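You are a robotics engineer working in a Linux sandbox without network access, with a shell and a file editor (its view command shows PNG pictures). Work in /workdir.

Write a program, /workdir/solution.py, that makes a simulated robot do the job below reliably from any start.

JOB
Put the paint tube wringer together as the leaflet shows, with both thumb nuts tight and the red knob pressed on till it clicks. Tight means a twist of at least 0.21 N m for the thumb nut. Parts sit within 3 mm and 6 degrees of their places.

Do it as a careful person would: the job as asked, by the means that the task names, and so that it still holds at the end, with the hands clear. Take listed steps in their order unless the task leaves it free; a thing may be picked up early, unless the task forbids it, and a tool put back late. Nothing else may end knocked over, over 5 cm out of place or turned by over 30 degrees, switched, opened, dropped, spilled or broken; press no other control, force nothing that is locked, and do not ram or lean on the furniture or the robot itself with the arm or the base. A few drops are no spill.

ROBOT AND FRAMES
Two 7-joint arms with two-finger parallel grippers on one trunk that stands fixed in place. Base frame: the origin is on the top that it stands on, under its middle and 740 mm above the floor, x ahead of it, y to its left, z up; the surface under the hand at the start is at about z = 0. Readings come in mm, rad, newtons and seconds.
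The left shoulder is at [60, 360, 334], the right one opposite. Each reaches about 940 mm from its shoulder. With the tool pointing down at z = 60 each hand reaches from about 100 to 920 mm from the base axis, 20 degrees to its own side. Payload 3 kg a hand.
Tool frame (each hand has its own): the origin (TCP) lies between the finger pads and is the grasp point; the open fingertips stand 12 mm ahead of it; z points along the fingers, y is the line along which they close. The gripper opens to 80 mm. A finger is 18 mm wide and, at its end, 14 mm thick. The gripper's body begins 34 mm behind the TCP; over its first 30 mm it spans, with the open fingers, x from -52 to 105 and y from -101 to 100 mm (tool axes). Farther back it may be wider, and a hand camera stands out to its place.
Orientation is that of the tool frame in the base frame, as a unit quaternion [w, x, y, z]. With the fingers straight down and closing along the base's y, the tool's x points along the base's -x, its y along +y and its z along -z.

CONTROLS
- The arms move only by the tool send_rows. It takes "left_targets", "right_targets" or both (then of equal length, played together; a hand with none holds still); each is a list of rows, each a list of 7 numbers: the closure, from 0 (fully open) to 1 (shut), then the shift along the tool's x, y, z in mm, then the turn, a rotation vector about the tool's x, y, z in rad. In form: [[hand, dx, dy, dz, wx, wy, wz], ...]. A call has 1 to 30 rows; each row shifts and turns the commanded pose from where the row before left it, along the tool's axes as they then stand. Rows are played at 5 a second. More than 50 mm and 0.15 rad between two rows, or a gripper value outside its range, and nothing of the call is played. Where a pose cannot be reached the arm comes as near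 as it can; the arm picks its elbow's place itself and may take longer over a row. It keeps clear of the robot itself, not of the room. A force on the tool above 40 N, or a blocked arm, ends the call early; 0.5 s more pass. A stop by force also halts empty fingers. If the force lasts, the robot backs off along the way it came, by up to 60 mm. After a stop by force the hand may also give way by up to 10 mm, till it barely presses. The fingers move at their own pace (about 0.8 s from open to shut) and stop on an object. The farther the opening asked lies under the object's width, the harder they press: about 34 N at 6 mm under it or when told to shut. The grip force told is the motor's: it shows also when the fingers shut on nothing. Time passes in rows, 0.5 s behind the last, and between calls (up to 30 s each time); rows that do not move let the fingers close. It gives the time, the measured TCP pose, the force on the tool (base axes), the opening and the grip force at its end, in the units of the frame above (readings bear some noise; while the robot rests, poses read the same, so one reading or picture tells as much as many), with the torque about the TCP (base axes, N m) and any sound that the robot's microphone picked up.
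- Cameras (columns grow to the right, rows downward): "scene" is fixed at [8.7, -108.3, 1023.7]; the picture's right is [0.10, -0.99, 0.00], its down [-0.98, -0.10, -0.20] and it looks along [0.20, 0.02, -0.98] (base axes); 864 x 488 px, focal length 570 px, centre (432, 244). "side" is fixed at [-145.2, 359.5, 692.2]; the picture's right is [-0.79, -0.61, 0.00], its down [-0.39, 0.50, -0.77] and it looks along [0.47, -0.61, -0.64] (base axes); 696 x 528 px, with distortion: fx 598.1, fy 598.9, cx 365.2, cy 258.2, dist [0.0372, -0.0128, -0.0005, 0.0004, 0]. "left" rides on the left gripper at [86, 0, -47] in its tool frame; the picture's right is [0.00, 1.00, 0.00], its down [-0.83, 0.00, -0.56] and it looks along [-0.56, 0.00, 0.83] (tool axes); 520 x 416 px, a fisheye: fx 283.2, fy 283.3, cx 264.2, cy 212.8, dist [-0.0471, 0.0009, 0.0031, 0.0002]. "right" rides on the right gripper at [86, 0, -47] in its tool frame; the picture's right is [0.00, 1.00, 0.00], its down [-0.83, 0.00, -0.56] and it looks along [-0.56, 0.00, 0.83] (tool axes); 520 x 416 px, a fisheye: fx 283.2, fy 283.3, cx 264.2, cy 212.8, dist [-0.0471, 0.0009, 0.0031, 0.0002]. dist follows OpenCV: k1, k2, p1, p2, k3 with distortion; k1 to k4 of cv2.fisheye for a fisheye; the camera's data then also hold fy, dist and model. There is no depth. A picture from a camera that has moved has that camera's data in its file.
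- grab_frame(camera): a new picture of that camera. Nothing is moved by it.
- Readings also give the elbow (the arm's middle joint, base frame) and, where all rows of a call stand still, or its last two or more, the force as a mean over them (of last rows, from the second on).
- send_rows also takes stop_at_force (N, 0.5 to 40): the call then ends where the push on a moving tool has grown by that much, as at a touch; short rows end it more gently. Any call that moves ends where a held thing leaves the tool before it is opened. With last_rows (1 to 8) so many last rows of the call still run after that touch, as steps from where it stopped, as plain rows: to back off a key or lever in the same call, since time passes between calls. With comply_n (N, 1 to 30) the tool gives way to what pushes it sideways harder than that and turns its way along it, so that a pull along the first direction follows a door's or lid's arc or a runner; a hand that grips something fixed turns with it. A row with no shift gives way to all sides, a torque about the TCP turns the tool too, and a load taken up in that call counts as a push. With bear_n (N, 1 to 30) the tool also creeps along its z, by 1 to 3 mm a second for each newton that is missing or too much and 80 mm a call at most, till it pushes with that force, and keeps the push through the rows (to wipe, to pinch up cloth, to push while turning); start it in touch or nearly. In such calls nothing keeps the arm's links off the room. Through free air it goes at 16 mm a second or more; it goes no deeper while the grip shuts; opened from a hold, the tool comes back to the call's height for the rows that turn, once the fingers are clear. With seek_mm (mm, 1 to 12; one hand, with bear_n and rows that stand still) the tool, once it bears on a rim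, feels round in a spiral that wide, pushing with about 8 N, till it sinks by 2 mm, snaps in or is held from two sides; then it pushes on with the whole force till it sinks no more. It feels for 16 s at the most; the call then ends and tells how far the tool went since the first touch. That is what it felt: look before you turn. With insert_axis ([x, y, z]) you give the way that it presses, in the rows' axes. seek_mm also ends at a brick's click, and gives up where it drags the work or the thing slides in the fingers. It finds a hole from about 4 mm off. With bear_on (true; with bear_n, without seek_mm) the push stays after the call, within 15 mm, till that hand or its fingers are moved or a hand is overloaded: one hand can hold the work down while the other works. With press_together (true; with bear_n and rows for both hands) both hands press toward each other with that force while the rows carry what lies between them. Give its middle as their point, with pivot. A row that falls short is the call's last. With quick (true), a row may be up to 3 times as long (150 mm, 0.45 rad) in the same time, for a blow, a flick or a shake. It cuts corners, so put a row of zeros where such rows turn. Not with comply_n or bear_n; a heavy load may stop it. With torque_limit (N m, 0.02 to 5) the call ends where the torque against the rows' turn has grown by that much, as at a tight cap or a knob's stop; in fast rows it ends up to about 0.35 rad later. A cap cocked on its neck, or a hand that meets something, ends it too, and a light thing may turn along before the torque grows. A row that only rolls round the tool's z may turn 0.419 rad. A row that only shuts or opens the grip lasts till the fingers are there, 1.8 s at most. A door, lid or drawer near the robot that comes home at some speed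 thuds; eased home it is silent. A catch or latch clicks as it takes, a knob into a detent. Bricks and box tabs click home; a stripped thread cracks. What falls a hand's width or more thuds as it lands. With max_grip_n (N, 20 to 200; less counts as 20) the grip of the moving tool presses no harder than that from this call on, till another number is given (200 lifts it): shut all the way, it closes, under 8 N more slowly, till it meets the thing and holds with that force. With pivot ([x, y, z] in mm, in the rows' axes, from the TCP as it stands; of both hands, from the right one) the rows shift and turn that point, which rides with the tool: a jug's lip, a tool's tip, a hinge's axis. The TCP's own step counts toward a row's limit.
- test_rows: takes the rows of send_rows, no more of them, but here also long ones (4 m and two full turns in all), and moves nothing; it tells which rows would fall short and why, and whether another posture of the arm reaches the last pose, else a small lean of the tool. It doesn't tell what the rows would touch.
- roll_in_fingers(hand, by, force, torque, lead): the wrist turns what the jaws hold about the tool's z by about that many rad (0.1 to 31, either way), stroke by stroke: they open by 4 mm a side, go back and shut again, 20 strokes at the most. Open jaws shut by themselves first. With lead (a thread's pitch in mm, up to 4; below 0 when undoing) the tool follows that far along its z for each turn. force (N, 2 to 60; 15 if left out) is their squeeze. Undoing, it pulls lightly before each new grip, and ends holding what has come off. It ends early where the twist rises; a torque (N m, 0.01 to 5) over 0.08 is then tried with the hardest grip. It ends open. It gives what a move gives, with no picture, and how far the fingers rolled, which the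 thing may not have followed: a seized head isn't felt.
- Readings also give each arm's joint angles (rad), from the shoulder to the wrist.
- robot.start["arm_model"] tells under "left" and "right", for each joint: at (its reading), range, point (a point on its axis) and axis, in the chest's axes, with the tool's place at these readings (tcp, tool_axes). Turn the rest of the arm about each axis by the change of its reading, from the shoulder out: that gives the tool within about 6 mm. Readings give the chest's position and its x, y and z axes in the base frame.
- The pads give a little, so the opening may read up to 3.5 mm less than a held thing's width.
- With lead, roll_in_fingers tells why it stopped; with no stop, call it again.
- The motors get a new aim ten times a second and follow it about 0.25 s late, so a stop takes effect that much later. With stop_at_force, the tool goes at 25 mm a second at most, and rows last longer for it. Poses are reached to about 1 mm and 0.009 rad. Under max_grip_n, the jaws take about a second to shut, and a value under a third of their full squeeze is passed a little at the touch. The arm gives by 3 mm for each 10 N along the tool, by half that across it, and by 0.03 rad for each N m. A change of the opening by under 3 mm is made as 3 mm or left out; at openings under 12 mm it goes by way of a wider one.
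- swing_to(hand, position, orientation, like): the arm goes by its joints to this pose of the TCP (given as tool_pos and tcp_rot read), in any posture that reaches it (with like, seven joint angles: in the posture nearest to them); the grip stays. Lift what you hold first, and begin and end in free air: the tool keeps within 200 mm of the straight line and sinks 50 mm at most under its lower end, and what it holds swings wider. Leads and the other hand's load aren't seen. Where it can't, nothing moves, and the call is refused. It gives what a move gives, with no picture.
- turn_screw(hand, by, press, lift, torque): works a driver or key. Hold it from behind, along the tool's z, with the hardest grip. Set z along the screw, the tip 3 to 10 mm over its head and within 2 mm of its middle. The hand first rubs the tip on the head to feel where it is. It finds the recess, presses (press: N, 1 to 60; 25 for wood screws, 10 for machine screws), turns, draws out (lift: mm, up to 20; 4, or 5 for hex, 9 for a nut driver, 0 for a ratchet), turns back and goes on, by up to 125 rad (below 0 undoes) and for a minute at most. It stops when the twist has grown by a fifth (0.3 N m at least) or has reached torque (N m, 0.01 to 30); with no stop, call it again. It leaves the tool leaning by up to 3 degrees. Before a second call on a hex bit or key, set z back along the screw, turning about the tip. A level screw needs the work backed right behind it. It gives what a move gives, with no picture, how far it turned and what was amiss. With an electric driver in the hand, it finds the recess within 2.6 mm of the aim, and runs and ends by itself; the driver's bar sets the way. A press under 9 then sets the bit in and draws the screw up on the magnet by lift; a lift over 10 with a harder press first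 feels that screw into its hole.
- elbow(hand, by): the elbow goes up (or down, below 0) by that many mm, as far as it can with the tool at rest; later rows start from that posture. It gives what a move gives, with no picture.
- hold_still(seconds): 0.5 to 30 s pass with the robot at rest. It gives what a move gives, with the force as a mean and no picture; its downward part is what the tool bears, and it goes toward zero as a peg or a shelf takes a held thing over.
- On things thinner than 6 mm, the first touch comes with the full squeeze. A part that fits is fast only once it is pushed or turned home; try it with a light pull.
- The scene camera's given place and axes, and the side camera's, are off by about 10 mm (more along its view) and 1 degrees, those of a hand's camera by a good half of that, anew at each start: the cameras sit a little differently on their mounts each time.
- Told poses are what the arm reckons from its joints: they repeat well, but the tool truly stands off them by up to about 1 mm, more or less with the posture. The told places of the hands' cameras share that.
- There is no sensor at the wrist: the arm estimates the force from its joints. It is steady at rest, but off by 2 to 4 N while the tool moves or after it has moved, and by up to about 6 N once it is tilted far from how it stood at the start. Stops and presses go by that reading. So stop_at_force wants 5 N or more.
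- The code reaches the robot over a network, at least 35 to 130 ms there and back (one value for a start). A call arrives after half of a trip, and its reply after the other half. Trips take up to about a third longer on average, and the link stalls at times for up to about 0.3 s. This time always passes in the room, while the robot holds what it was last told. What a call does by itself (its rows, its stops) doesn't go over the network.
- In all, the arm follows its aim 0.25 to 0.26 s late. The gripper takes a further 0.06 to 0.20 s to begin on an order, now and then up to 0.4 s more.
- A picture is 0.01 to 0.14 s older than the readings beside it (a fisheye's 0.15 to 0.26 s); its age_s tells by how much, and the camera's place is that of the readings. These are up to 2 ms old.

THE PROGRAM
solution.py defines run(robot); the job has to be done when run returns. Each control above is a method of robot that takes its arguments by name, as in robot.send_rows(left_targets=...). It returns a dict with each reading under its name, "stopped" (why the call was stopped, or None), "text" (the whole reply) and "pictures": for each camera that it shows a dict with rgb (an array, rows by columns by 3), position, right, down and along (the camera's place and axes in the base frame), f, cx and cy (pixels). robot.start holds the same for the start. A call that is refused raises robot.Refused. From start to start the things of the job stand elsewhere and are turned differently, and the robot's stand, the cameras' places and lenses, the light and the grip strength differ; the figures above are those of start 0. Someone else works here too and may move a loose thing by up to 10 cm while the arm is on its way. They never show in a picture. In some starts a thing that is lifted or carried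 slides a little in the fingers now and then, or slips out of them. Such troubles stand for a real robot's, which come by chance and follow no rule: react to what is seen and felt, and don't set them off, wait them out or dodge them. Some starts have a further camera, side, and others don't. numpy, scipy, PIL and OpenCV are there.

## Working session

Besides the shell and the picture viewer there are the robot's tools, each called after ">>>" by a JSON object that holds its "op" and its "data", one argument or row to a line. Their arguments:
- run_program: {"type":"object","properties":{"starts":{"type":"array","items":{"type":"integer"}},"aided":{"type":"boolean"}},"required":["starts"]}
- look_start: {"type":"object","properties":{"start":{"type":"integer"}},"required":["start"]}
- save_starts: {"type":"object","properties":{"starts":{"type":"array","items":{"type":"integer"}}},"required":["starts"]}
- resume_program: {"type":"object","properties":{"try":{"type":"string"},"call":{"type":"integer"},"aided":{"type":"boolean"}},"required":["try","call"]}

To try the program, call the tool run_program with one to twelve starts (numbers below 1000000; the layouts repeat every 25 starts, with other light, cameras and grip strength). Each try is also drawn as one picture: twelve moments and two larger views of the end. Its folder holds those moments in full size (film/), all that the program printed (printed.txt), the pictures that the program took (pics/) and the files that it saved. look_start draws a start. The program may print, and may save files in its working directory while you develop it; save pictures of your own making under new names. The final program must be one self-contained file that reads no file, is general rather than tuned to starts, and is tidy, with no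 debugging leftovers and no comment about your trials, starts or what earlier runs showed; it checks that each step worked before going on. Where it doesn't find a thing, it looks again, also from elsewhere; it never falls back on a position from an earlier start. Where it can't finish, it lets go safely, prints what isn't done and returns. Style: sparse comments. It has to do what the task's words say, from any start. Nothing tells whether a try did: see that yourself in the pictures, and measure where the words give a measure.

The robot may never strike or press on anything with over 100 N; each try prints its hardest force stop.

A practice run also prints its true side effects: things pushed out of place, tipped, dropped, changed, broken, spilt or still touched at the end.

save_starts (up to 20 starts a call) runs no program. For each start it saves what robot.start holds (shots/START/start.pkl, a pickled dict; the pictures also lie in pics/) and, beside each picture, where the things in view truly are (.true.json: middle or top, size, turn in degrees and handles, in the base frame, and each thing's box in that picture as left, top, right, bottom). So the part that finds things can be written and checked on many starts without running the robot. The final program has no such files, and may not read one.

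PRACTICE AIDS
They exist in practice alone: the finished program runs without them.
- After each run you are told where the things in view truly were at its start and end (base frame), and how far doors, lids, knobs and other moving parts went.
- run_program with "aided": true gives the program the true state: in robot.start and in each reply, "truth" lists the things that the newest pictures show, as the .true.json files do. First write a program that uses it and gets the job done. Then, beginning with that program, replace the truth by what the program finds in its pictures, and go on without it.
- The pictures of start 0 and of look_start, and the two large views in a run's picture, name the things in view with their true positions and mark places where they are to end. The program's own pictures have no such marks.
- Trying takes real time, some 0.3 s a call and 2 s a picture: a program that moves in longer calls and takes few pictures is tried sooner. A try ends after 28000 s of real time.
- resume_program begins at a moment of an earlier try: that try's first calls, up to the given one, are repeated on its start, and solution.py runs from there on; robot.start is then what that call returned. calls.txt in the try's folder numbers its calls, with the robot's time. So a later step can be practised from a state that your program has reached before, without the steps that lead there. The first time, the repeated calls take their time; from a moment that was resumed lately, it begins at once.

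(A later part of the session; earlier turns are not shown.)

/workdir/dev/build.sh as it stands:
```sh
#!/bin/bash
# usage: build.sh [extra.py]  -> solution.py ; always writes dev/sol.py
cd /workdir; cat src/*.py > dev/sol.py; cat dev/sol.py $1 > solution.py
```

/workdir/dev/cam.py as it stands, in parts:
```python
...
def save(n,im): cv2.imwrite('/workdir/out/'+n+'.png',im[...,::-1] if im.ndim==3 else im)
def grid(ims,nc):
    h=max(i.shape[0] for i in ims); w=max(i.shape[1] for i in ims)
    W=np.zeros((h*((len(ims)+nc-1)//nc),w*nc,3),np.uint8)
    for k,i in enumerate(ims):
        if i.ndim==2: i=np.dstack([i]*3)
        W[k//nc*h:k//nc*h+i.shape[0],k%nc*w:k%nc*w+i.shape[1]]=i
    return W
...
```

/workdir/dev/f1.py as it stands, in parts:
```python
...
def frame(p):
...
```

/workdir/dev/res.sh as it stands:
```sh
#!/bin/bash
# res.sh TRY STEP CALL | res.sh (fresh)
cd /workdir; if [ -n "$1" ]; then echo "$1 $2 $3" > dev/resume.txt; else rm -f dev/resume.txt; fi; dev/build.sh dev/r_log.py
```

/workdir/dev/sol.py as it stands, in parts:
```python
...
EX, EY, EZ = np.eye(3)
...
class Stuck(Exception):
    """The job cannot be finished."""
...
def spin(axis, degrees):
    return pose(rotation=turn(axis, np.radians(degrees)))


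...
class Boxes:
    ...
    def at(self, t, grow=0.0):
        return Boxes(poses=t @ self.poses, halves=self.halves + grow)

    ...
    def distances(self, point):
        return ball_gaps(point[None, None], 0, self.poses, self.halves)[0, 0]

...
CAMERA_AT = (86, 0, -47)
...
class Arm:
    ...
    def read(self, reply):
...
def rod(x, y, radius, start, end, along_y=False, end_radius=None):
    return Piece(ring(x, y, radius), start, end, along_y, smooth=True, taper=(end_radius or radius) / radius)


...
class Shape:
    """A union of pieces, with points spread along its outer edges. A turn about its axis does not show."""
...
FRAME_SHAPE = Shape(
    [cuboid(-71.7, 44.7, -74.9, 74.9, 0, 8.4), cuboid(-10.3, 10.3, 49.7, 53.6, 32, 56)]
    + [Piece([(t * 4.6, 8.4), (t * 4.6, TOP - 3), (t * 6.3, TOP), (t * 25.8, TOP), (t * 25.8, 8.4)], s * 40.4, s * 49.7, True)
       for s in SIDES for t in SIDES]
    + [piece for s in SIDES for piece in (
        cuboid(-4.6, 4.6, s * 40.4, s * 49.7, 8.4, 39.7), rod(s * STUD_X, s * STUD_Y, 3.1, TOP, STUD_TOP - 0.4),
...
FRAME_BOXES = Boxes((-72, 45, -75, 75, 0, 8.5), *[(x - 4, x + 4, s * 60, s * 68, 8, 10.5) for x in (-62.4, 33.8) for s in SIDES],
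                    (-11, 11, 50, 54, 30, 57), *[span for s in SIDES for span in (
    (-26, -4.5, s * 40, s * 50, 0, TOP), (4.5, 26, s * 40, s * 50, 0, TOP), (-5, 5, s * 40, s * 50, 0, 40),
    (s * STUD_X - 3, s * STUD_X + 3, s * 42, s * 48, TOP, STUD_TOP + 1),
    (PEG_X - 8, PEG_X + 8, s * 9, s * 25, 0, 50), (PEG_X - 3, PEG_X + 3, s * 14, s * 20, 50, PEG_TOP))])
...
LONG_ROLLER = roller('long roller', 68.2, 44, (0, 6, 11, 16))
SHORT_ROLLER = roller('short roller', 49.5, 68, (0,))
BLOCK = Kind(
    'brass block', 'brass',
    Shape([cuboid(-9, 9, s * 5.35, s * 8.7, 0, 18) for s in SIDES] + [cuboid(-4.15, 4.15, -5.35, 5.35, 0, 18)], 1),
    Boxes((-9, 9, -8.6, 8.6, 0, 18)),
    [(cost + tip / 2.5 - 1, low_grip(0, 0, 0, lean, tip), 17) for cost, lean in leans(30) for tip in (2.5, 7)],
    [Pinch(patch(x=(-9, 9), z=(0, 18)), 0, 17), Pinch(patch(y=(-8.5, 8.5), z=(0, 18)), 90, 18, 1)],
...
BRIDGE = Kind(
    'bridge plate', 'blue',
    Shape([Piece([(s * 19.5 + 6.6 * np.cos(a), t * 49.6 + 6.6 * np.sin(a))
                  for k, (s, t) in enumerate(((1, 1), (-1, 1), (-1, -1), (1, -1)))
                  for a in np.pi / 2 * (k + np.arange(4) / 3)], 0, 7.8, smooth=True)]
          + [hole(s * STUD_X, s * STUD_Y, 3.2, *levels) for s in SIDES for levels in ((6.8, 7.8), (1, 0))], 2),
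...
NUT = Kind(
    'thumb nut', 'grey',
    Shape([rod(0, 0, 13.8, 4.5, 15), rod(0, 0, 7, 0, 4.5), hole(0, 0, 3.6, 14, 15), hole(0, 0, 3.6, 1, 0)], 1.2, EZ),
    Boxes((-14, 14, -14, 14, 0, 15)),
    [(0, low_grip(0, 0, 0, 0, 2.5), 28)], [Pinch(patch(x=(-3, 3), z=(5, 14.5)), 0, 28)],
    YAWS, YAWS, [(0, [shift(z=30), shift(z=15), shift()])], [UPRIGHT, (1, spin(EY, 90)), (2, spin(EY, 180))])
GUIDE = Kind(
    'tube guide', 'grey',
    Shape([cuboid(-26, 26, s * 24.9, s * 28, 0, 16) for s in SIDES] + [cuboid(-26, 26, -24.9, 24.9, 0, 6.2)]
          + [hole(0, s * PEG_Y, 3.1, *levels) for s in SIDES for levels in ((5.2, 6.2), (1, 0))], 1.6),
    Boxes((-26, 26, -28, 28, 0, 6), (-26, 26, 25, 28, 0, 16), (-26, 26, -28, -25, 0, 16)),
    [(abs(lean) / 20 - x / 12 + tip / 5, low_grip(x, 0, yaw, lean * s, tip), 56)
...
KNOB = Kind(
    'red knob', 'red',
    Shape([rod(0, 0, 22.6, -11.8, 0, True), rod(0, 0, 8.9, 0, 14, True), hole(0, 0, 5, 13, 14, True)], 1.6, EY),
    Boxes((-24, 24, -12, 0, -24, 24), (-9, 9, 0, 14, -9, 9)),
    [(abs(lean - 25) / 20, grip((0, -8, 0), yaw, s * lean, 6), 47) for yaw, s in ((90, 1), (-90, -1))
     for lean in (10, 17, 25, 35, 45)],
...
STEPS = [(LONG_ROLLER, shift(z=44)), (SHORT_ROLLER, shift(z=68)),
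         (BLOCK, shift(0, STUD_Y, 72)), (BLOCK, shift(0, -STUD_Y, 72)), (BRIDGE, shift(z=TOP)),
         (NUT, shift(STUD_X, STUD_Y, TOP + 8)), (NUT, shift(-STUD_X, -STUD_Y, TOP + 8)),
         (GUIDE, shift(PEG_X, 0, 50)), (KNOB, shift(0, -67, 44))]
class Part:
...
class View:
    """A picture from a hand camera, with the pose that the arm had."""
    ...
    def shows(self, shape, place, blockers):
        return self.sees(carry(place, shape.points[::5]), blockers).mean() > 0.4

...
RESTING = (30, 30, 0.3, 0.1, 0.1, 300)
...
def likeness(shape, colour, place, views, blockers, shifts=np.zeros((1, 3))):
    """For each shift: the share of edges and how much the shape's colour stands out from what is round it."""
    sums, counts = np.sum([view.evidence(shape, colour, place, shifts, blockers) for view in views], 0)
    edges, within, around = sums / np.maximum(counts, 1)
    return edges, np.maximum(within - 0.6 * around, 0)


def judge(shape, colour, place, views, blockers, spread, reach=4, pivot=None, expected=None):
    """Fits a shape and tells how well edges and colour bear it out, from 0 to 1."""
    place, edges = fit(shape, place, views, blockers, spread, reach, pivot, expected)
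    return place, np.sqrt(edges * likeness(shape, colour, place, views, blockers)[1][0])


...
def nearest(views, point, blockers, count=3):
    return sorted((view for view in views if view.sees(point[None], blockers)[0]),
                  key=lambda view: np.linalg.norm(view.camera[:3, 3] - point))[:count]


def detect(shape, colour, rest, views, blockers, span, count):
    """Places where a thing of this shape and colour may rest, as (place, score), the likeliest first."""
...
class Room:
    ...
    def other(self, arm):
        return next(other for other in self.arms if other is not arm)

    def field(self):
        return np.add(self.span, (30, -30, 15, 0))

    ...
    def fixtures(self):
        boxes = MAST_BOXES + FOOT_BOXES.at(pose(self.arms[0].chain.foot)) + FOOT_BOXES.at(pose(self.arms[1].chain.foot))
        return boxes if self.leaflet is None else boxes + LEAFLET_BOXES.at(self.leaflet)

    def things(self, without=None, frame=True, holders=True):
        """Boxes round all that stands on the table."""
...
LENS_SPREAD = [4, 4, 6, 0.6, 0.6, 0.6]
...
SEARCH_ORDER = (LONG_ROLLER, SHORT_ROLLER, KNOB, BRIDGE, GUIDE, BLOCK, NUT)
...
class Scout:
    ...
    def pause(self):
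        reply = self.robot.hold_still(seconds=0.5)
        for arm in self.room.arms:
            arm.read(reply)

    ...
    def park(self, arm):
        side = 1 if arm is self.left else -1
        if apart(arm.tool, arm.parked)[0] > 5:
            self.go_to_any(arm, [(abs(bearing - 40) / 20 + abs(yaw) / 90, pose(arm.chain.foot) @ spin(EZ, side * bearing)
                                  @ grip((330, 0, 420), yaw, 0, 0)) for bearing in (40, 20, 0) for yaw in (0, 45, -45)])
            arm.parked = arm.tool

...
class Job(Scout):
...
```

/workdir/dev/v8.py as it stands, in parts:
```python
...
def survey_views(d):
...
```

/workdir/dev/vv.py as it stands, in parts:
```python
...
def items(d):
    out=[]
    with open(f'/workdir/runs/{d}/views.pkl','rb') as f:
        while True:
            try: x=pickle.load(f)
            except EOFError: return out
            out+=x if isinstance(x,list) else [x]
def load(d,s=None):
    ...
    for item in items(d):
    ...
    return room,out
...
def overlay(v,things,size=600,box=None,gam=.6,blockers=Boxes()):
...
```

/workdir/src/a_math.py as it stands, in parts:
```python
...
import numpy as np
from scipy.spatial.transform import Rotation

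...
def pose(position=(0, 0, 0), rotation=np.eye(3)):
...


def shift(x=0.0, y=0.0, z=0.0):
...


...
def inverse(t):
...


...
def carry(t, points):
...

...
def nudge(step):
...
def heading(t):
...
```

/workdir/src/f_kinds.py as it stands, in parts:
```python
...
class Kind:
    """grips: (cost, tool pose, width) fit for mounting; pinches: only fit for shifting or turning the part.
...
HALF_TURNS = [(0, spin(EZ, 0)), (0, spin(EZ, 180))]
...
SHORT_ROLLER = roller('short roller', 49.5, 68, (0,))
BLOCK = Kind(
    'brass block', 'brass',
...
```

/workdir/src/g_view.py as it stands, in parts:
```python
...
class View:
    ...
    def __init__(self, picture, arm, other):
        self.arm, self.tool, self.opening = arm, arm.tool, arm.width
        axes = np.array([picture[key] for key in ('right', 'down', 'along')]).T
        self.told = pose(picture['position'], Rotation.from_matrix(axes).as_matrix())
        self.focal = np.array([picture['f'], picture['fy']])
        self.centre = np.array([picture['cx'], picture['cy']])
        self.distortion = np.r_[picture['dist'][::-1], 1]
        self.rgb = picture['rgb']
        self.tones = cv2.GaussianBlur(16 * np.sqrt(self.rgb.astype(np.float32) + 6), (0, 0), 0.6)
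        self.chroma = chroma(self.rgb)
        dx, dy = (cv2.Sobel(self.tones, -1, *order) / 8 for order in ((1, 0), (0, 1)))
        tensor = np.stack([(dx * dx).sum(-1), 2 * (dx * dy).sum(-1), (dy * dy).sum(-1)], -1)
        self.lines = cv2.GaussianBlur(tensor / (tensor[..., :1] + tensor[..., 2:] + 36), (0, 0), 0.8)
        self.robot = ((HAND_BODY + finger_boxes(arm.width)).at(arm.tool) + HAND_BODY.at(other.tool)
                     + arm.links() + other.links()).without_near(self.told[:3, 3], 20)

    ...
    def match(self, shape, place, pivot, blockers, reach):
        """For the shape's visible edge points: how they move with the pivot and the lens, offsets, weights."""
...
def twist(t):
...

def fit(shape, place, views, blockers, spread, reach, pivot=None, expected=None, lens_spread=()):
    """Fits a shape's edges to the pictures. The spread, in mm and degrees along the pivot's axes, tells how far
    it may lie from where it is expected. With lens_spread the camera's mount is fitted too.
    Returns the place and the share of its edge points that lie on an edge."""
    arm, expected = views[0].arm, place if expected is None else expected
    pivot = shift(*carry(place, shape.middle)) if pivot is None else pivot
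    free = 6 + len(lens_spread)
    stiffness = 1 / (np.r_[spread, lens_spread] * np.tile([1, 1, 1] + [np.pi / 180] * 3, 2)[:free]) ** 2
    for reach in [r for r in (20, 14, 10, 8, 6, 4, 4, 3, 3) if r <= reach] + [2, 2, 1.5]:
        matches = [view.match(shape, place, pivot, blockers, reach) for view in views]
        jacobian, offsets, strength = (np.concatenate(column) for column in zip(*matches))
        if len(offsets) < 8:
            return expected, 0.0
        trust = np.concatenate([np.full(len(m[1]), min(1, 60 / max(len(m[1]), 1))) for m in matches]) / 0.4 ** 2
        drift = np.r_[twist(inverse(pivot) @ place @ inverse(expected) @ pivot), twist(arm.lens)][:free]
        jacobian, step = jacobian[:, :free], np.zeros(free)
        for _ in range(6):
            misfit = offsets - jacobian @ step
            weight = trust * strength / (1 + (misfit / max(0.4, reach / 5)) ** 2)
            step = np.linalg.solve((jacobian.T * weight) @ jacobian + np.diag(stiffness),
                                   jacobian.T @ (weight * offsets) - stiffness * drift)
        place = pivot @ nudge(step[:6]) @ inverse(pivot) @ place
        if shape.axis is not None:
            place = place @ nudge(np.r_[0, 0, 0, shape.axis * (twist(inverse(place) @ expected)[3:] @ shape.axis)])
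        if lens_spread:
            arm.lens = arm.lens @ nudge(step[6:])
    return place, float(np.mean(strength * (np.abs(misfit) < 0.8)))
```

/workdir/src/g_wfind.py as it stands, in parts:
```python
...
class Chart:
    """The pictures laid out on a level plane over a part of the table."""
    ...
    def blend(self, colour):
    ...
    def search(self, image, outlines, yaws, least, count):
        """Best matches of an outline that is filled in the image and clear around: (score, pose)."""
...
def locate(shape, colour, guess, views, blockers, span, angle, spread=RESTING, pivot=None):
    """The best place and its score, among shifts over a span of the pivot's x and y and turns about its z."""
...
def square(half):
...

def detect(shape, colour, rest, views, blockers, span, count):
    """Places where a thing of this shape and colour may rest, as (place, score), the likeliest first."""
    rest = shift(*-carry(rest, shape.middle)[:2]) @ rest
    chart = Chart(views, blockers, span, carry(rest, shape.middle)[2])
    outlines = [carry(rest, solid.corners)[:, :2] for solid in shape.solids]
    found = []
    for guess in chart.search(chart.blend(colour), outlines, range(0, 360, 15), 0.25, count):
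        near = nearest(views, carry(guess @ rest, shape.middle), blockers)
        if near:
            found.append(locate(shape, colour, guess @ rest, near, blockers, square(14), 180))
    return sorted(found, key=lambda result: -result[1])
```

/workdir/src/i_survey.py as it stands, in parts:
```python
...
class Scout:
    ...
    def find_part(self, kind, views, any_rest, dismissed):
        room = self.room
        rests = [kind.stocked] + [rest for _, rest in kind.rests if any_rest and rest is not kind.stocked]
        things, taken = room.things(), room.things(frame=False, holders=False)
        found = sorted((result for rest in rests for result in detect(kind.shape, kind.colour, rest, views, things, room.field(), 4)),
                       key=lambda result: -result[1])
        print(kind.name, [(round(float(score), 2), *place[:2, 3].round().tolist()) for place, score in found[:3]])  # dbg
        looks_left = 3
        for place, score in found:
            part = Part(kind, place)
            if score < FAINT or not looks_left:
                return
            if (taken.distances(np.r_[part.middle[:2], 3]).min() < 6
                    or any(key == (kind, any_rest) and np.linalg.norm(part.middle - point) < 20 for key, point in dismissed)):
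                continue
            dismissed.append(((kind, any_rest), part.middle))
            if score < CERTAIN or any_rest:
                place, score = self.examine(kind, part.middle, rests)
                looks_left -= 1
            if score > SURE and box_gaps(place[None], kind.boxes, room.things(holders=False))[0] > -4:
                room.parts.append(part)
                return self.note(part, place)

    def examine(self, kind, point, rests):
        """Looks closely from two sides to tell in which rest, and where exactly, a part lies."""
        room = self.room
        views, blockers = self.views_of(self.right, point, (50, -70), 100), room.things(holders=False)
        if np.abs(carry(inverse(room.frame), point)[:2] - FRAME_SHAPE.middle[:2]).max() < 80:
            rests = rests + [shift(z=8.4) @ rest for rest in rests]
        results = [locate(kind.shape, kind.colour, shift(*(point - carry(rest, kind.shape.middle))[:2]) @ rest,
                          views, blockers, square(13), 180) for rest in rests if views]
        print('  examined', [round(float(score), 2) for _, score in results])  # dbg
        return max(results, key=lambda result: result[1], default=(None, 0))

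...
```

```bash
cd /workdir; python - <<'EOF'
p='/workdir/src/g_view.py'; s=open(p).read()
s=s.replace("self.told = pose(picture['position'], Rotation.from_matrix(axes).as_matrix())","self.told = pose(carry(arm.tool, CAMERA_AT), Rotation.from_matrix(axes).as_matrix())")
a=s.index("def fit(")
s=s[:a]+'''def fit(shape, place, views, blockers, spread, reach, pivot=None, expected=None, lens_spread=()):
    """Fits a shape's edges to the pictures. The spread, in mm and degrees along the pivot's axes, tells how far
    it may lie from where it is expected. With lens_spread the camera's mount is fitted too. Each of several views
    gets some slack for the arm's own error. Returns the place and the share of its edge points that lie on an edge."""
    arm, expected = views[0].arm, place if expected is None else expected
    pivot = shift(*carry(place, shape.middle)) if pivot is None else pivot
    free, slack = 6 + len(lens_spread), np.zeros((len(views), 3))
    stiffness = np.r_[np.r_[spread, lens_spread] * np.tile([1, 1, 1] + [np.pi / 180] * 3, 2)[:free],
                      np.full(slack.size, 0.4 if len(views) > 1 else 0.001)] ** -2
    for reach in [r for r in (20, 14, 10, 8, 6, 4, 4, 3, 3) if r <= reach] + [2, 2, 1.5]:
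        matches = [view.match(shape, shift(*pivot[:3, :3] @ own) @ place, pivot, blockers, reach) for view, own in zip(views, slack)]
        jacobian, offsets, strength = (np.concatenate(column) for column in zip(*matches))
        if len(offsets) < 8:
            return expected, 0.0
        trust = np.concatenate([np.full(len(m[1]), min(1, 60 / max(len(m[1]), 1))) for m in matches]) / 0.4 ** 2
        drift = np.r_[np.r_[twist(inverse(pivot) @ place @ inverse(expected) @ pivot), twist(arm.lens)][:free], slack.ravel()]
        jacobian, step = np.c_[jacobian[:, :free], block_diag(*(m[0][:, :3] for m in matches))], np.zeros(len(drift))
        for _ in range(6):
            misfit = offsets - jacobian @ step
            weight = trust * strength / (1 + (misfit / max(0.4, reach / 5)) ** 2)
            step = np.linalg.solve((jacobian.T * weight) @ jacobian + np.diag(stiffness),
                                   jacobian.T @ (weight * offsets) - stiffness * drift)
        place = pivot @ nudge(step[:6]) @ inverse(pivot) @ place
        slack += step[free:].reshape(-1, 3)
        if shape.axis is not None:
            place = place @ nudge(np.r_[0, 0, 0, shape.axis * (twist(inverse(place) @ expected)[3:] @ shape.axis)])
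        if lens_spread:
            arm.lens = arm.lens @ nudge(step[6:12])
    return place, float(np.mean(strength * (np.abs(misfit) < 0.8)))


'''
open(p,'w').write(s)
p='/workdir/src/a_math.py'; s=open(p).read()
s=s.replace("from scipy.spatial.transform","from scipy.linalg import block_diag\nfrom scipy.spatial.transform")
open(p,'w').write(s)
EOF
dev/build.sh; cd dev; cat > v9.py <<'EOF'
from v8 import *
import glob,os
def recal(d):
    room,room0,views=survey_views(d); A=views[0].arm
    for v in views: v.arm=A
    cal=views[-4:]; true=shift(310,round(room.frame[1,3]/50)*50); place=room.frame
    for reach in (10,6): place,share=fit(FRAME_SHAPE,place,cal,room.things(frame=False),(15,15,.7,.3,.3,20),reach,lens_spread=LENS_SPREAD)
    room.frame=place
    return room,room0,views,f'{d[4:]:8s} {share:.2f} {(place-true)[:3,3].round(1)} {heading(place):.2f}'
if __name__=='__main__':
  for d in sys.argv[1:]:
    room,room0,views,txt=recal(d); out=[]; t=time.time()
    for kind in (LONG_ROLLER, SHORT_ROLLER, KNOB, BRIDGE, GUIDE, BLOCK, BLOCK, NUT, NUT):
        f=detect(kind.shape,kind.colour,kind.stocked,views,room.things(),room.field(),4)
        taken=room.things(frame=False,holders=False)
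        f=[(p,s) for p,s in f if taken.distances(np.r_[carry(p,kind.shape.middle)[:2],3]).min()>=6]
        if not f: out.append(f'{kind.name} NONE'); continue
        c=[p for p in room0.parts if p.kind is kind]
        T=min(c,key=lambda p:np.linalg.norm(p.place[:2,3]-f[0][0][:2,3])).place
        e=np.linalg.norm(f[0][0][:2,3]-T[:2,3]); da=abs((heading(f[0][0])-heading(T)+180)%360-180)
        if kind in (SHORT_ROLLER,BRIDGE,GUIDE,BLOCK): da=min(da,180-da)
        if kind is NUT: da=0
        false=max([s for p,s in f if min(np.linalg.norm(q.place[:2,3]-p[:2,3]) for q in c)>25],default=0)
        out.append(f'{kind.name.split()[0][:4]} {f[0][1]:.2f}/{false:.2f}'+(f' !!{e:.0f}mm,{da:.0f}deg' if e>2.5 or da>3 else ''))
        room.parts.append(Part(kind,f[0][0]))
        if kind is LONG_ROLLER: room.cradle=f[0][0]@shift(-28)
        if kind is KNOB: room.chock=f[0][0]
    print(txt,*out,'%.0fs'%(time.time()-t),flush=True)
EOF
export OMP_NUM_THREADS=1 OPENBLAS_NUM_THREADS=1; (cd ../runs; ls -d 027* 019*) | xargs -P2 -n1 python v9.py
```

```text
start20  0.77 [-0.4 -0.5  0.5] -0.00 long 0.75/0.59 shor 0.73/0.00 !!4mm,1deg red 0.75/0.00 brid 0.95/0.00 tube 0.90/0.00 bras 0.82/0.47 bras 0.76/0.47 thum 0.95/0.00 thum 0.80/0.00 57s
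start0   0.76 [ 0.1 -0.4  1.1] -0.05 long 0.69/0.55 shor 0.71/0.00 red 0.74/0.00 brid 0.97/0.00 tube 0.73/0.32 bras 0.82/0.81 bras 0.81/0.81 !!198mm,23deg thum 0.91/0.00 thum 0.88/0.00 58s
start10  0.74 [ 0.5  0.1 -0.2] -0.09 long 0.81/0.63 shor 0.79/0.00 red 0.74/0.00 brid 0.96/0.00 tube 0.81/0.00 bras 0.86/0.48 bras 0.86/0.48 thum 0.94/0.00 thum 0.90/0.00 58s
start1   0.73 [-1.  -0.5  0.2] -0.10 long 0.73/0.65 shor 0.84/0.00 red 0.79/0.00 brid 0.96/0.41 tube 0.82/0.00 bras 0.79/0.50 bras 0.78/0.55 thum 0.94/0.00 thum 0.93/0.00 59s
start11  0.72 [-0.1 -0.4  1. ] 0.11 long 0.72/0.63 shor 0.78/0.00 red 0.74/0.00 brid 0.96/0.00 tube 0.85/0.00 bras 0.87/0.61 bras 0.85/0.61 thum 0.89/0.00 thum 0.89/0.00 !!3mm,0deg 58s
start12  0.71 [ 0.1  0.2 -0.2] 0.42 long 0.73/0.53 shor 0.64/0.00 red 0.74/0.00 brid 0.99/0.00 tube 0.84/0.30 bras 0.80/0.43 bras 0.77/0.43 thum 0.89/0.00 thum 0.88/0.00 59s
start13  0.70 [-0.  -0.1  0.6] 0.05 long 0.77/0.64 shor 0.79/0.00 red 0.75/0.00 !!1mm,4deg brid 0.98/0.00 tube 0.73/0.00 bras 0.87/0.58 bras 0.80/0.58 thum 0.89/0.00 thum 0.85/0.00 60s
start3   0.75 [0.  0.3 0.4] 0.12 long 0.70/0.52 shor 0.70/0.00 red 0.77/0.00 !!2mm,4deg brid 0.94/0.42 tube 0.87/0.00 bras 0.80/0.26 bras 0.79/0.26 thum 0.89/0.00 thum 0.85/0.00 61s
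start4   0.70 [-0.2 -0.1  1.2] 0.03 long 0.70/0.57 shor 0.68/0.48 red 0.78/0.32 brid 0.99/0.49 tube 0.79/0.47 bras 0.79/0.00 bras 0.79/0.47 !!2mm,4deg thum 0.86/0.39 thum 0.85/0.39 58s
start6   0.73 [0.  0.3 1. ] -0.06 long 0.69/0.61 !!3mm,0deg shor 0.67/0.00 red 0.82/0.00 brid 0.99/0.00 tube 0.83/0.29 bras 0.75/0.47 bras 0.73/0.47 thum 0.90/0.00 thum 0.88/0.00 60s
start7   0.77 [-0.6 -0.8 -0.4] 0.02 long 0.70/0.68 shor 0.76/0.00 !!7mm,1deg red 0.83/0.00 brid 0.96/0.00 tube 0.88/0.31 bras 0.87/0.71 bras 0.82/0.71 thum 0.91/0.00 thum 0.91/0.00 59s
start8   0.67 [0.  0.1 0.7] 0.13 long 0.69/0.62 !!5mm,0deg shor 0.68/0.00 red 0.70/0.00 brid 0.95/0.61 tube 0.72/0.27 bras 0.72/0.72 bras 0.72/0.72 !!100mm,52deg thum 0.82/0.00 thum 0.81/0.00 62s
start9   0.73 [0.2 0.4 0. ] -0.08 long 0.63/0.63 !!5mm,0deg shor 0.75/0.00 red 0.78/0.00 brid 0.96/0.00 tube 0.82/0.30 bras 0.86/0.54 bras 0.81/0.54 thum 0.92/0.00 thum 0.83/0.00 55s
```

```bash
cd /workdir/dev; cat > v10.py <<'EOF'
from v9 import *
ims=[]
MARK=Shape([rod(0,0,3.9,-68,-53,True)],1,EY)
for d in sys.argv[1:]:
    room,room0,views,txt=recal(d); out=[]
    for p in sorted(room0.parts,key=lambda p:SEARCH_ORDER.index(p.kind))[:5]:
        k=p.kind; bl=room.things(); near=nearest(views,p.middle,bl)
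        place,score=judge(k.shape,k.colour,p.place,near,bl,RESTING,4)
        if 'roller' in k.name:
            out.append(f'{k.name[:5]} {score:.2f} {(inverse(p.place)@place)[1,3]:.1f}')
            for f in (0,180):
                pl=place@spin(EZ,f); nr=nearest(views,carry(pl,MARK.middle),room.fixtures()+FRAME_BOXES.at(room.frame))
                e,c=likeness(MARK,'grey',pl,nr,room.fixtures()+FRAME_BOXES.at(room.frame)); out.append(f'({e[0]:.2f} {c[0]:.2f})')
        room.parts.append(Part(k,place))
        if k is LONG_ROLLER: room.cradle=place@shift(-28)
        if k is KNOB: room.chock=place
    print(txt[:9],*out)
    if d[4:] in ('start0','start8','start7','start11'):
        k=BLOCK; c=[p for p in room0.parts if p.kind is k]
        for p,s in detect(k.shape,k.colour,k.stocked,views,room.things(),room.field(),4):
            if min(np.linalg.norm(q.place[:2,3]-p[:2,3]) for q in c)>25 and s>.55:
                print('   false',round(s,2),p[:2,3],carry(inverse(room.cradle),p[:3,3]),carry(inverse(room.chock),p[:3,3]))
                ims+=[overlay(v,[(k.shape,p)],300,blockers=room.things()) for v in nearest(views,carry(p,k.shape.middle),room.things())]
cam.save('a',cam.grid(ims,6))
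EOF
python v10.py $(cd ../runs; ls -d 027* 019*)
```

```text
start20   long  0.75 -0.7 (0.52 0.61) (0.20 0.01) short 0.70 -0.9 (0.13 0.00) (0.27 0.04)
start0    long  0.69 -0.4 (0.53 0.81) (0.21 0.04) short 0.67 0.2 (0.19 0.04) (0.25 0.21)
   false 0.83 [81.95 15.12] [-41.    31.59 -24.13] [-231.6   234.06  -29.36]
start1    long  0.73 -1.5 (0.55 0.65) (0.19 0.00) short 0.76 -0.8 (0.18 0.00) (0.18 0.00)
start10   long  0.81 0.8 (0.47 0.75) (0.13 0.00) short 0.78 1.1 (0.15 0.00) (0.12 0.00)
start11   long  0.72 -0.5 (0.54 0.82) (0.20 0.00) short 0.78 -0.7 (0.28 0.00) (0.19 0.03)
   false 0.62 [ 240.04 -220.57] [ 39.21 -43.97 -24.04] [-145.21   -5.92  -28.49]
   false 0.57 [ 161.26 -230.99] [-40.21 -41.24 -23.84] [-218.76  -36.01  -28.24]
start12   long  0.73 -0.8 (0.45 0.51) (0.27 0.00) short 0.63 -1.2 (0.22 0.00) (0.16 0.11)
start13   long  0.76 -0.4 (0.48 0.59) (0.19 0.00) short 0.79 -0.1 (0.15 0.07) (0.29 0.00)
start3    long  0.70 -0.4 (0.53 0.85) (0.19 0.05) short 0.70 -0.2 (0.25 0.00) (0.20 0.00)
start4    long  0.70 0.3 (0.56 0.77) (0.18 0.00) short 0.66 0.3 (0.21 0.00) (0.20 0.11)
start6    long  0.73 0.2 (0.60 0.79) (0.15 0.00) short 0.68 0.9 (0.20 0.00) (0.17 0.01)
start7    long  0.64 -0.8 (0.48 0.62) (0.17 0.06) short 0.67 -0.7 (0.19 0.00) (0.22 0.30)
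   false 0.56 [185.7   28.66] [ 15.91 -41.49 -23.96] [-83.95  73.95 -28.75]
start8    long  0.66 -0.5 (0.50 0.66) (0.25 0.21) short 0.71 0.6 (0.24 0.00) (0.20 0.19)
   false 0.56 [252.56 -44.17] [ 20.21 -43.3  -23.93] [-94.   104.77 -28.68]
start9    long  0.73 -0.5 (0.55 0.87) (0.17 0.00) short 0.79 0.5 (0.24 0.00) (0.22 0.00)Traceback (most recent call last):
  File "/workdir/dev/v10.py", line 24, in <module>
    cam.save('a',cam.grid(ims,6))
                 ~~~~~~~~^^^^^^^
  File "/workdir/dev/cam.py", line 16, in grid
    h=max(i.shape[0] for i in ims); w=max(i.shape[1] for i in ims)
ValueError: max() iterable argument is empty
```

View /workdir/out/a.png

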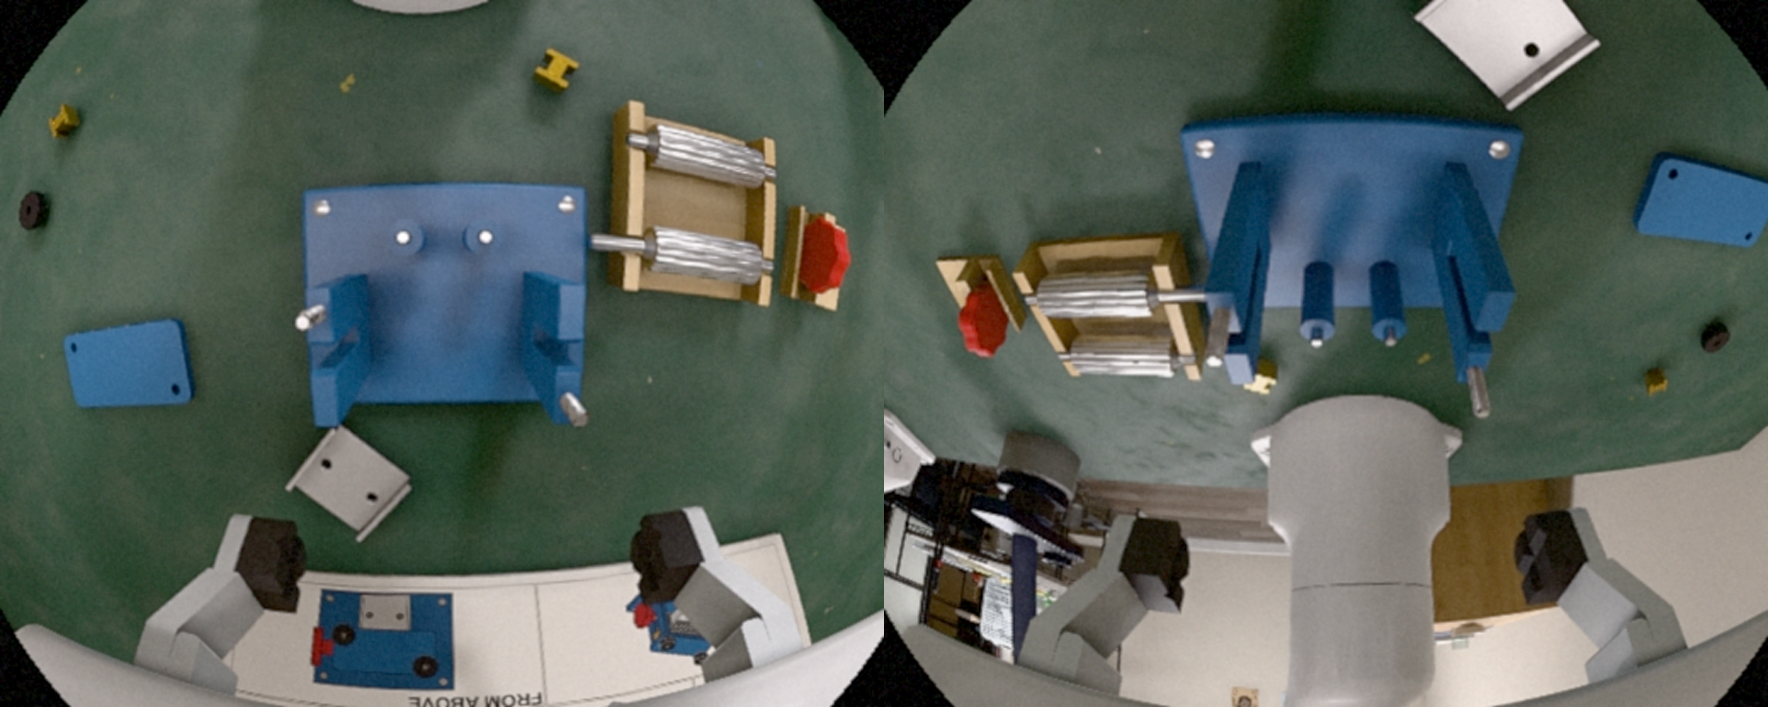

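```bash
cd /workdir; python - <<'EOF'
p='/workdir/src/g_wfind.py'; s=open(p).read()
a=s.index("def detect(")
s=s[:a]+'''def identify(kind, guess, views, blockers, half):
    """Locates a part at any heading. The rollers are told apart, and end from end, by the long axle."""
    shape = SHORT_ROLLER.shape if kind is LONG_ROLLER else kind.shape
    near = nearest(views, carry(guess, shape.middle), blockers)
    if not near:
        return guess, 0.0
    place, score = locate(shape, kind.colour, guess, near, blockers, square(half), 90 if shape is SHORT_ROLLER.shape else 180)
    if shape is SHORT_ROLLER.shape:
        ends = [place @ twist for _, twist in HALF_TURNS]
        axles = [np.sqrt(np.prod(likeness(LONG_AXLE, kind.colour, end, nearest(views, carry(end, LONG_AXLE.middle), blockers) or near,
                                          blockers))) for end in ends]
        place, score = ends[np.argmax(axles)], min(score, 1.3 * max(axles) if kind is LONG_ROLLER else 1 - max(axles))
    return place, score * any(view.shows(shape, place, blockers) for view in near)


def detect(kind, rest, views, blockers, span):
    """Places on the table where a part may lie in this rest, as (place, score)."""
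    shape, found = kind.shape, []
    rest = shift(*-carry(rest, shape.middle)[:2]) @ rest
    chart = Chart(views, blockers, span, carry(rest, shape.middle)[2])
    outlines = [carry(rest, solid.corners)[:, :2] for solid in shape.solids]
    for guess in chart.search(chart.blend(kind.colour), outlines, range(0, 360, 15), 0.25, 5):
        found.append(identify(kind, guess @ rest, views, blockers, 16))
        if found[-1][1] > 0.78:
            break
    return found


'''
open(p,'w').write(s)
p='/workdir/src/f_kinds.py'; s=open(p).read()
s=s.replace("BLOCK = Kind(","LONG_AXLE = Shape([rod(0, 0, 3.9, -65, -55, True)], 0.2, EY)\nBLOCK = Kind(",1)
open(p,'w').write(s)
p='/workdir/src/i_survey.py'; s=open(p).read()
s=s.replace("""        things, taken = room.things(), room.things(frame=False, holders=False)
        found = sorted((result for rest in rests for result in detect(kind.shape, kind.colour, rest, views, things, room.field(), 4)),
                       key=lambda result: -result[1])
""","""        holders = kind not in (LONG_ROLLER, SHORT_ROLLER, KNOB)
        things, taken = room.things(), room.things(frame=False, holders=holders)
        found = sorted((result for rest in rests for result in detect(kind, rest, views, things, room.field())),
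                       key=lambda result: -result[1])
""")
s=s.replace("room.things(holders=False))[0] > -4","room.things(holders=holders))[0] > -4")
s=s.replace("""        results = [locate(kind.shape, kind.colour, shift(*(point - carry(rest, kind.shape.middle))[:2]) @ rest,
                          views, blockers, square(13), 180) for rest in rests if views]
""","""        results = [identify(kind, shift(*(point - carry(rest, kind.shape.middle))[:2]) @ rest, views, blockers, 13)
                   for rest in rests]
""")
s=s.replace("return max(results, key=lambda result: result[1], default=(None, 0))","return max(results, key=lambda result: result[1])")
open(p,'w').write(s)
p='/workdir/dev/v9.py'; s=open(p).read()
s=s.replace("f=detect(kind.shape,kind.colour,kind.stocked,views,room.things(),room.field(),4)","f=sorted(detect(kind,kind.stocked,views,room.things(),room.field()),key=lambda r:-r[1])")
s=s.replace("holders=False)","holders=kind not in (LONG_ROLLER,SHORT_ROLLER,KNOB))")
open(p,'w').write(s)
EOF
dev/build.sh; cd dev; export OMP_NUM_THREADS=1 OPENBLAS_NUM_THREADS=1; (cd ../runs; ls -d 027* 019*) | xargs -P2 -n1 python v9.py
```

```text
start20  0.77 [-0.4 -0.5  0.5] -0.00 long 0.69/0.00 shor 0.73/0.00 !!4mm,1deg red 0.75/0.00 brid 0.95/0.00 tube 0.90/0.00 bras 0.82/0.00 bras 0.76/0.00 thum 0.80/0.00 thum 0.95/0.00 40s
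start0   0.76 [ 0.1 -0.4  1.1] -0.05 long 0.71/0.50 shor 0.71/0.00 red 0.74/0.00 brid 0.97/0.00 tube 0.73/0.32 bras 0.82/0.00 bras 0.72/0.00 thum 0.88/0.00 thum 0.91/0.00 45s
start10  0.74 [ 0.5  0.1 -0.2] -0.09 long 0.72/0.00 shor 0.78/0.00 red 0.74/0.00 brid 0.96/0.00 tube 0.81/0.00 bras 0.86/0.00 bras 0.86/0.00 thum 0.90/0.00 thum 0.94/0.00 30s
start1   0.73 [-1.  -0.5  0.2] -0.10 long 0.70/0.09 shor 0.84/0.00 red 0.79/0.00 brid 0.96/0.00 tube 0.82/0.00 bras 0.79/0.00 bras 0.78/0.00 thum 0.93/0.00 thum 0.94/0.00 39s
start11  0.72 [-0.1 -0.4  1. ] 0.11 long 0.73/0.13 shor 0.78/0.00 red 0.74/0.00 brid 0.96/0.00 tube 0.85/0.00 bras 0.85/0.00 bras 0.87/0.00 thum 0.89/0.00 thum 0.89/0.00 !!3mm,0deg 35s
start12  0.71 [ 0.1  0.2 -0.2] 0.42 long 0.53/0.15 shor 0.64/0.00 red 0.74/0.00 brid 0.99/0.00 tube 0.84/0.00 bras 0.80/0.00 bras 0.77/0.00 thum 0.88/0.00 thum 0.89/0.00 45s
start13  0.70 [-0.  -0.1  0.6] 0.05 long 0.61/0.15 shor 0.80/0.00 red 0.75/0.00 !!1mm,4deg brid 0.98/0.00 tube 0.73/0.00 bras 0.80/0.00 bras 0.87/0.00 thum 0.85/0.00 thum 0.89/0.00 38s
start3   0.75 [0.  0.3 0.4] 0.12 long 0.75/0.00 shor 0.70/0.00 red 0.77/0.00 !!2mm,4deg brid 0.94/0.00 tube 0.87/0.00 bras 0.80/0.00 bras 0.79/0.00 thum 0.89/0.00 thum 0.85/0.00 37s
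start4   0.70 [-0.2 -0.1  1.2] 0.03 long 0.69/0.22 shor 0.68/0.46 red 0.78/0.32 brid 0.99/0.00 tube 0.79/0.00 bras 0.79/0.00 bras 0.79/0.00 !!2mm,4deg thum 0.85/0.00 thum 0.86/0.00 36s
start6   0.73 [0.  0.3 1. ] -0.06 long 0.70/0.00 shor 0.69/0.00 red 0.82/0.00 brid 0.99/0.00 tube 0.83/0.00 bras 0.75/0.00 bras 0.73/0.00 thum 0.88/0.00 thum 0.90/0.00 45s
start7   0.77 [-0.6 -0.8 -0.4] 0.02 long 0.72/0.18 shor 0.76/0.00 !!7mm,0deg red 0.83/0.00 brid 0.96/0.00 tube 0.88/0.00 bras 0.87/0.00 bras 0.82/0.00 thum 0.91/0.00 thum 0.91/0.00 38s
start9   0.73 [0.2 0.4 0. ] -0.08 long 0.75/0.41 shor 0.80/0.00 red 0.78/0.00 brid 0.96/0.00 tube 0.82/0.00 bras 0.81/0.00 bras 0.86/0.00 thum 0.83/0.00 thum 0.92/0.00 31s
start8   0.67 [0.  0.1 0.7] 0.13 long 0.59/0.21 shor 0.68/0.00 red 0.70/0.00 brid 0.95/0.00 tube 0.72/0.29 bras 0.72/0.00 bras 0.71/0.19 thum 0.81/0.00 thum 0.82/0.00 60s
```

```bash
cd /workdir; cat > dev/r_log.py <<'EOF'


import pickle as _pickle, os as _os, time as _time, builtins as _b, traceback as _tb
_views, _short = [], []
def print(*a, **k):
    if 'file' in k: return _b.print(*a, **k)
    with open('out.txt', 'a') as f: _b.print(*a, file=f, **k)
    t = ' '.join(map(str, a))
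    if any(w in t for w in ('looking again', 'Stopped', 'put together')): _b.print(t)
def _logged(self, arm):
    reply = self.robot.hold_still(seconds=0.5)
    for each in self.room.arms: each.read(reply)
    o = self.robot.grab_frame(camera=arm.side); pic = o['pictures'][arm.side]
    r = self.room
    state = dict(lens=arm.lens, frame=r.frame, leaflet=r.leaflet, cradle=r.cradle, chock=r.chock, span=r.span, parts=[(p.kind.name, p.place, p.mounted) for p in r.parts],
                 held=arm.held and r.parts.index(arm.held), in_hand=getattr(arm, 'in_hand', None), call=self.robot.n)
    with open('views.pkl', 'ab') as f:
        _pickle.dump((pic, {k: v for k, v in reply.items() if k != 'pictures'}, o.get('truth'), arm.side, state), f)
    _views.append(0); print(f'#{len(_views) - 1}', end=' ')
    return View(pic, arm, self.room.other(arm))
Scout.look = _logged

class _Spy:
    def __init__(self, robot): self.robot, self.start, self.Refused, self.n = robot, robot.start, robot.Refused, 0
    def __getattr__(self, name):
        def call(**k):
            try: r = getattr(self.robot, name)(**k)
            except self.Refused as e:
                print('R', end=' ')
                with open('log.txt', 'a') as f: print('REFUSED', name, k, e, file=f)
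                raise
            self.n += 1
            with open('log.txt', 'a') as f: print(self.n, name, str(k)[-250:], '\n   ', ' | '.join(l for l in r.get('text', '').split('\n') if not l.startswith(('chest', 'left_' if k.get('hand', 'left' if 'left_targets' in k else '') != 'left' else 'right_'))), file=f)
            if 'heard' in r.get('text', ''): print('<' + r['text'].partition('heard:')[2].partition('\n')[0] + f' @{self.n}>', end=' ')
            return r
        return call

_KINDS = {k.name: k for k, _ in STEPS}
class _P(_pickle.Pickler):
    def persistent_id(self, o):
        return o.name if isinstance(o, Kind) else 'robot' if isinstance(o, _Spy) else 'C:' + o.__name__ if isinstance(o, type) and globals().get(o.__name__) is o and o.__module__ == __name__ else None
class _U(_pickle.Unpickler):
    def persistent_load(self, i): return self.spy if i == 'robot' else globals()[i[2:]] if i.startswith('C:') else _KINDS[i]
_step = Job.step
def _saved(self, kind, seat):
    i = next(i for i, s in enumerate(STEPS) if s[1] is seat)
    with open(f'state{i}.pkl', 'wb') as f: _P(f).dump(self)
    print(f'[step {i} call {self.robot.n} cpu {_time.process_time():.0f}]', end=' ')
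    return _step(self, kind, seat)
Job.step = _saved
_recover, _count = Job.recover, []
def _limited(self):
    _count.append(0)
    if len(_count) > 5: raise Stuck('too many recoveries (dev)')
    print(f'[recover call {self.robot.n}]', end=' ')
    _recover(self)
Job.recover = _limited
_run = run
def run(robot):
    np.set_printoptions(suppress=True)
    spy = _Spy(robot)
    if not _os.path.exists('/workdir/dev/resume.txt'): return _run(spy)
    d, i, n, *first = open('/workdir/dev/resume.txt').read().split(); spy.n = int(n)
    with open(f'/workdir/runs/{d}/state{i}.pkl', 'rb') as f:
        u = _U(f); u.spy = spy; job = u.load()
    job.pause()
    try:
        for kind, seat in STEPS[int((first or [i])[0]):int(first[1]) if len(first) > 1 else None]: job.step(kind, seat)
    except Stuck as e: print('Stopped', e)
    job.park(job.right)
EOF
dev/res.sh
```

```text
(no output)
```

>>> {"op": "run_program", "data": {
  "starts": [0,12],
  "aided": true
}}

```text
start 0: the program ran to its end; ended at 1274 s after 618 calls; force stops 0; side effects: none; picture: runs/028_start0/film.png
truly, at the start (base frame, mm): long axle roller middle [159.0, -7.0, 24.0], turned 14.0 degrees; short axle roller middle [103.0, -12.0, 24.0], turned 14.0 degrees; brass pressure block middle [270.0, -48.0, 9.0], turned -101.0 degrees; brass pressure block middle [119.0, -491.0, 9.0], turned -95.0 degrees; bridge plate middle [265.0, -318.0, 4.0], turned -62.0 degrees; tube guide middle [134.0, -217.0, 8.0], turned 179.0 degrees; thumb nut middle [376.0, -203.0, 8.0], turned 109.0 degrees; thumb nut middle [419.0, -491.0, 8.0], turned -48.0 degrees; red hand knob middle [397.0, -75.0, 29.0], turned 119.0 degrees; wringer leaflet middle [568.0, -96.0, 133.0], turned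 -89.0 degrees; wheel chock middle [391.0, -63.0, 12.0], turned -61.0 degrees
truly, at the end (base frame, mm): long axle roller middle [310.0, -159.0, 44.0], turned 0.0 degrees; short axle roller middle [310.0, -150.0, 67.0], turned 180.0 degrees; brass pressure block middle [310.0, -105.0, 81.0], turned -90.0 degrees; brass pressure block middle [310.0, -195.0, 81.0], turned -90.0 degrees; bridge plate middle [311.0, -150.0, 95.0], turned -90.0 degrees; tube guide middle [267.0, -150.0, 58.0], turned -90.0 degrees; thumb nut middle [293.0, -195.0, 106.0], turned 54.0 degrees; thumb nut middle [327.0, -105.0, 106.0], turned -130.0 degrees; red hand knob middle [310.0, -216.0, 44.0], turned -180.0 degrees; pink mold half middle [306.0, 608.0, 13.0], turned -87.0 degrees; wooden wedge middle [255.0, 528.0, 8.0], turned -87.0 degrees; blue mold half middle [216.0, 608.0, 10.0], turned -87.0 degrees; pressure plate middle [399.0, 555.0, 5.0], turned -92.0 degrees; wooden wedge middle [255.0, 484.0, 8.0], turned -94.0 degrees
the brass block is not between the fingers; looking again
the thumb nut is not where it was; looking again
The wringer is put together.

start 12: the program ran to its end; ended at 603 s after 365 calls; force stops 0; side effects: none; picture: runs/028_start12/film.png
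truly, at the start (base frame, mm): long axle roller middle [271.0, -219.0, 24.0], turned -3.0 degrees; short axle roller middle [215.0, -207.0, 24.0], turned -3.0 degrees; brass pressure block middle [157.0, -613.0, 9.0], turned -60.0 degrees; brass pressure block middle [173.0, -290.0, 9.0], turned 152.0 degrees; bridge plate middle [333.0, -563.0, 4.0], turned -87.0 degrees; tube guide middle [405.0, -408.0, 8.0], turned -131.0 degrees; thumb nut middle [215.0, -648.0, 8.0], turned -25.0 degrees; thumb nut middle [252.0, -806.0, 8.0], turned 164.0 degrees; red hand knob middle [263.0, -111.0, 29.0], turned 82.0 degrees; wringer leaflet middle [577.0, -292.0, 133.0], turned -90.0 degrees
truly, at the end (base frame, mm): long axle roller middle [310.0, -359.0, 44.0], turned 0.0 degrees; short axle roller middle [311.0, -350.0, 68.0], turned 0.0 degrees; brass pressure block middle [310.0, -305.0, 84.0], turned -90.0 degrees; brass pressure block middle [173.0, -290.0, 9.0], turned 152.0 degrees; bridge plate middle [333.0, -563.0, 4.0], turned -87.0 degrees; tube guide middle [405.0, -408.0, 8.0], turned -131.0 degrees; thumb nut middle [215.0, -648.0, 8.0], turned -25.0 degrees; thumb nut middle [252.0, -806.0, 8.0], turned 164.0 degrees; red hand knob middle [263.0, -111.0, 29.0], turned 82.0 degrees; mold board middle [310.0, 580.0, 45.0], turned -90.0 degrees; green funnel middle [390.0, 767.0, 27.0], turned -90.0 degrees; pink mold half middle [306.0, 408.0, 13.0], turned -87.0 degrees; long mold wall middle [236.0, 767.0, 24.0], turned -90.0 degrees
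the brass block is not where it was; looking again
the brass block slipped out of the fingers; looking again
the brass block does not lie as it was put down; looking again
the brass block does not lie as it was put down; looking again
no hand can get at the brass block; looking again
no hand can get at the brass block; looking again
Stopped, since too many recoveries (dev). Not done: brass block, bridge plate, thumb nut, thumb nut, tube guide, red knob
```

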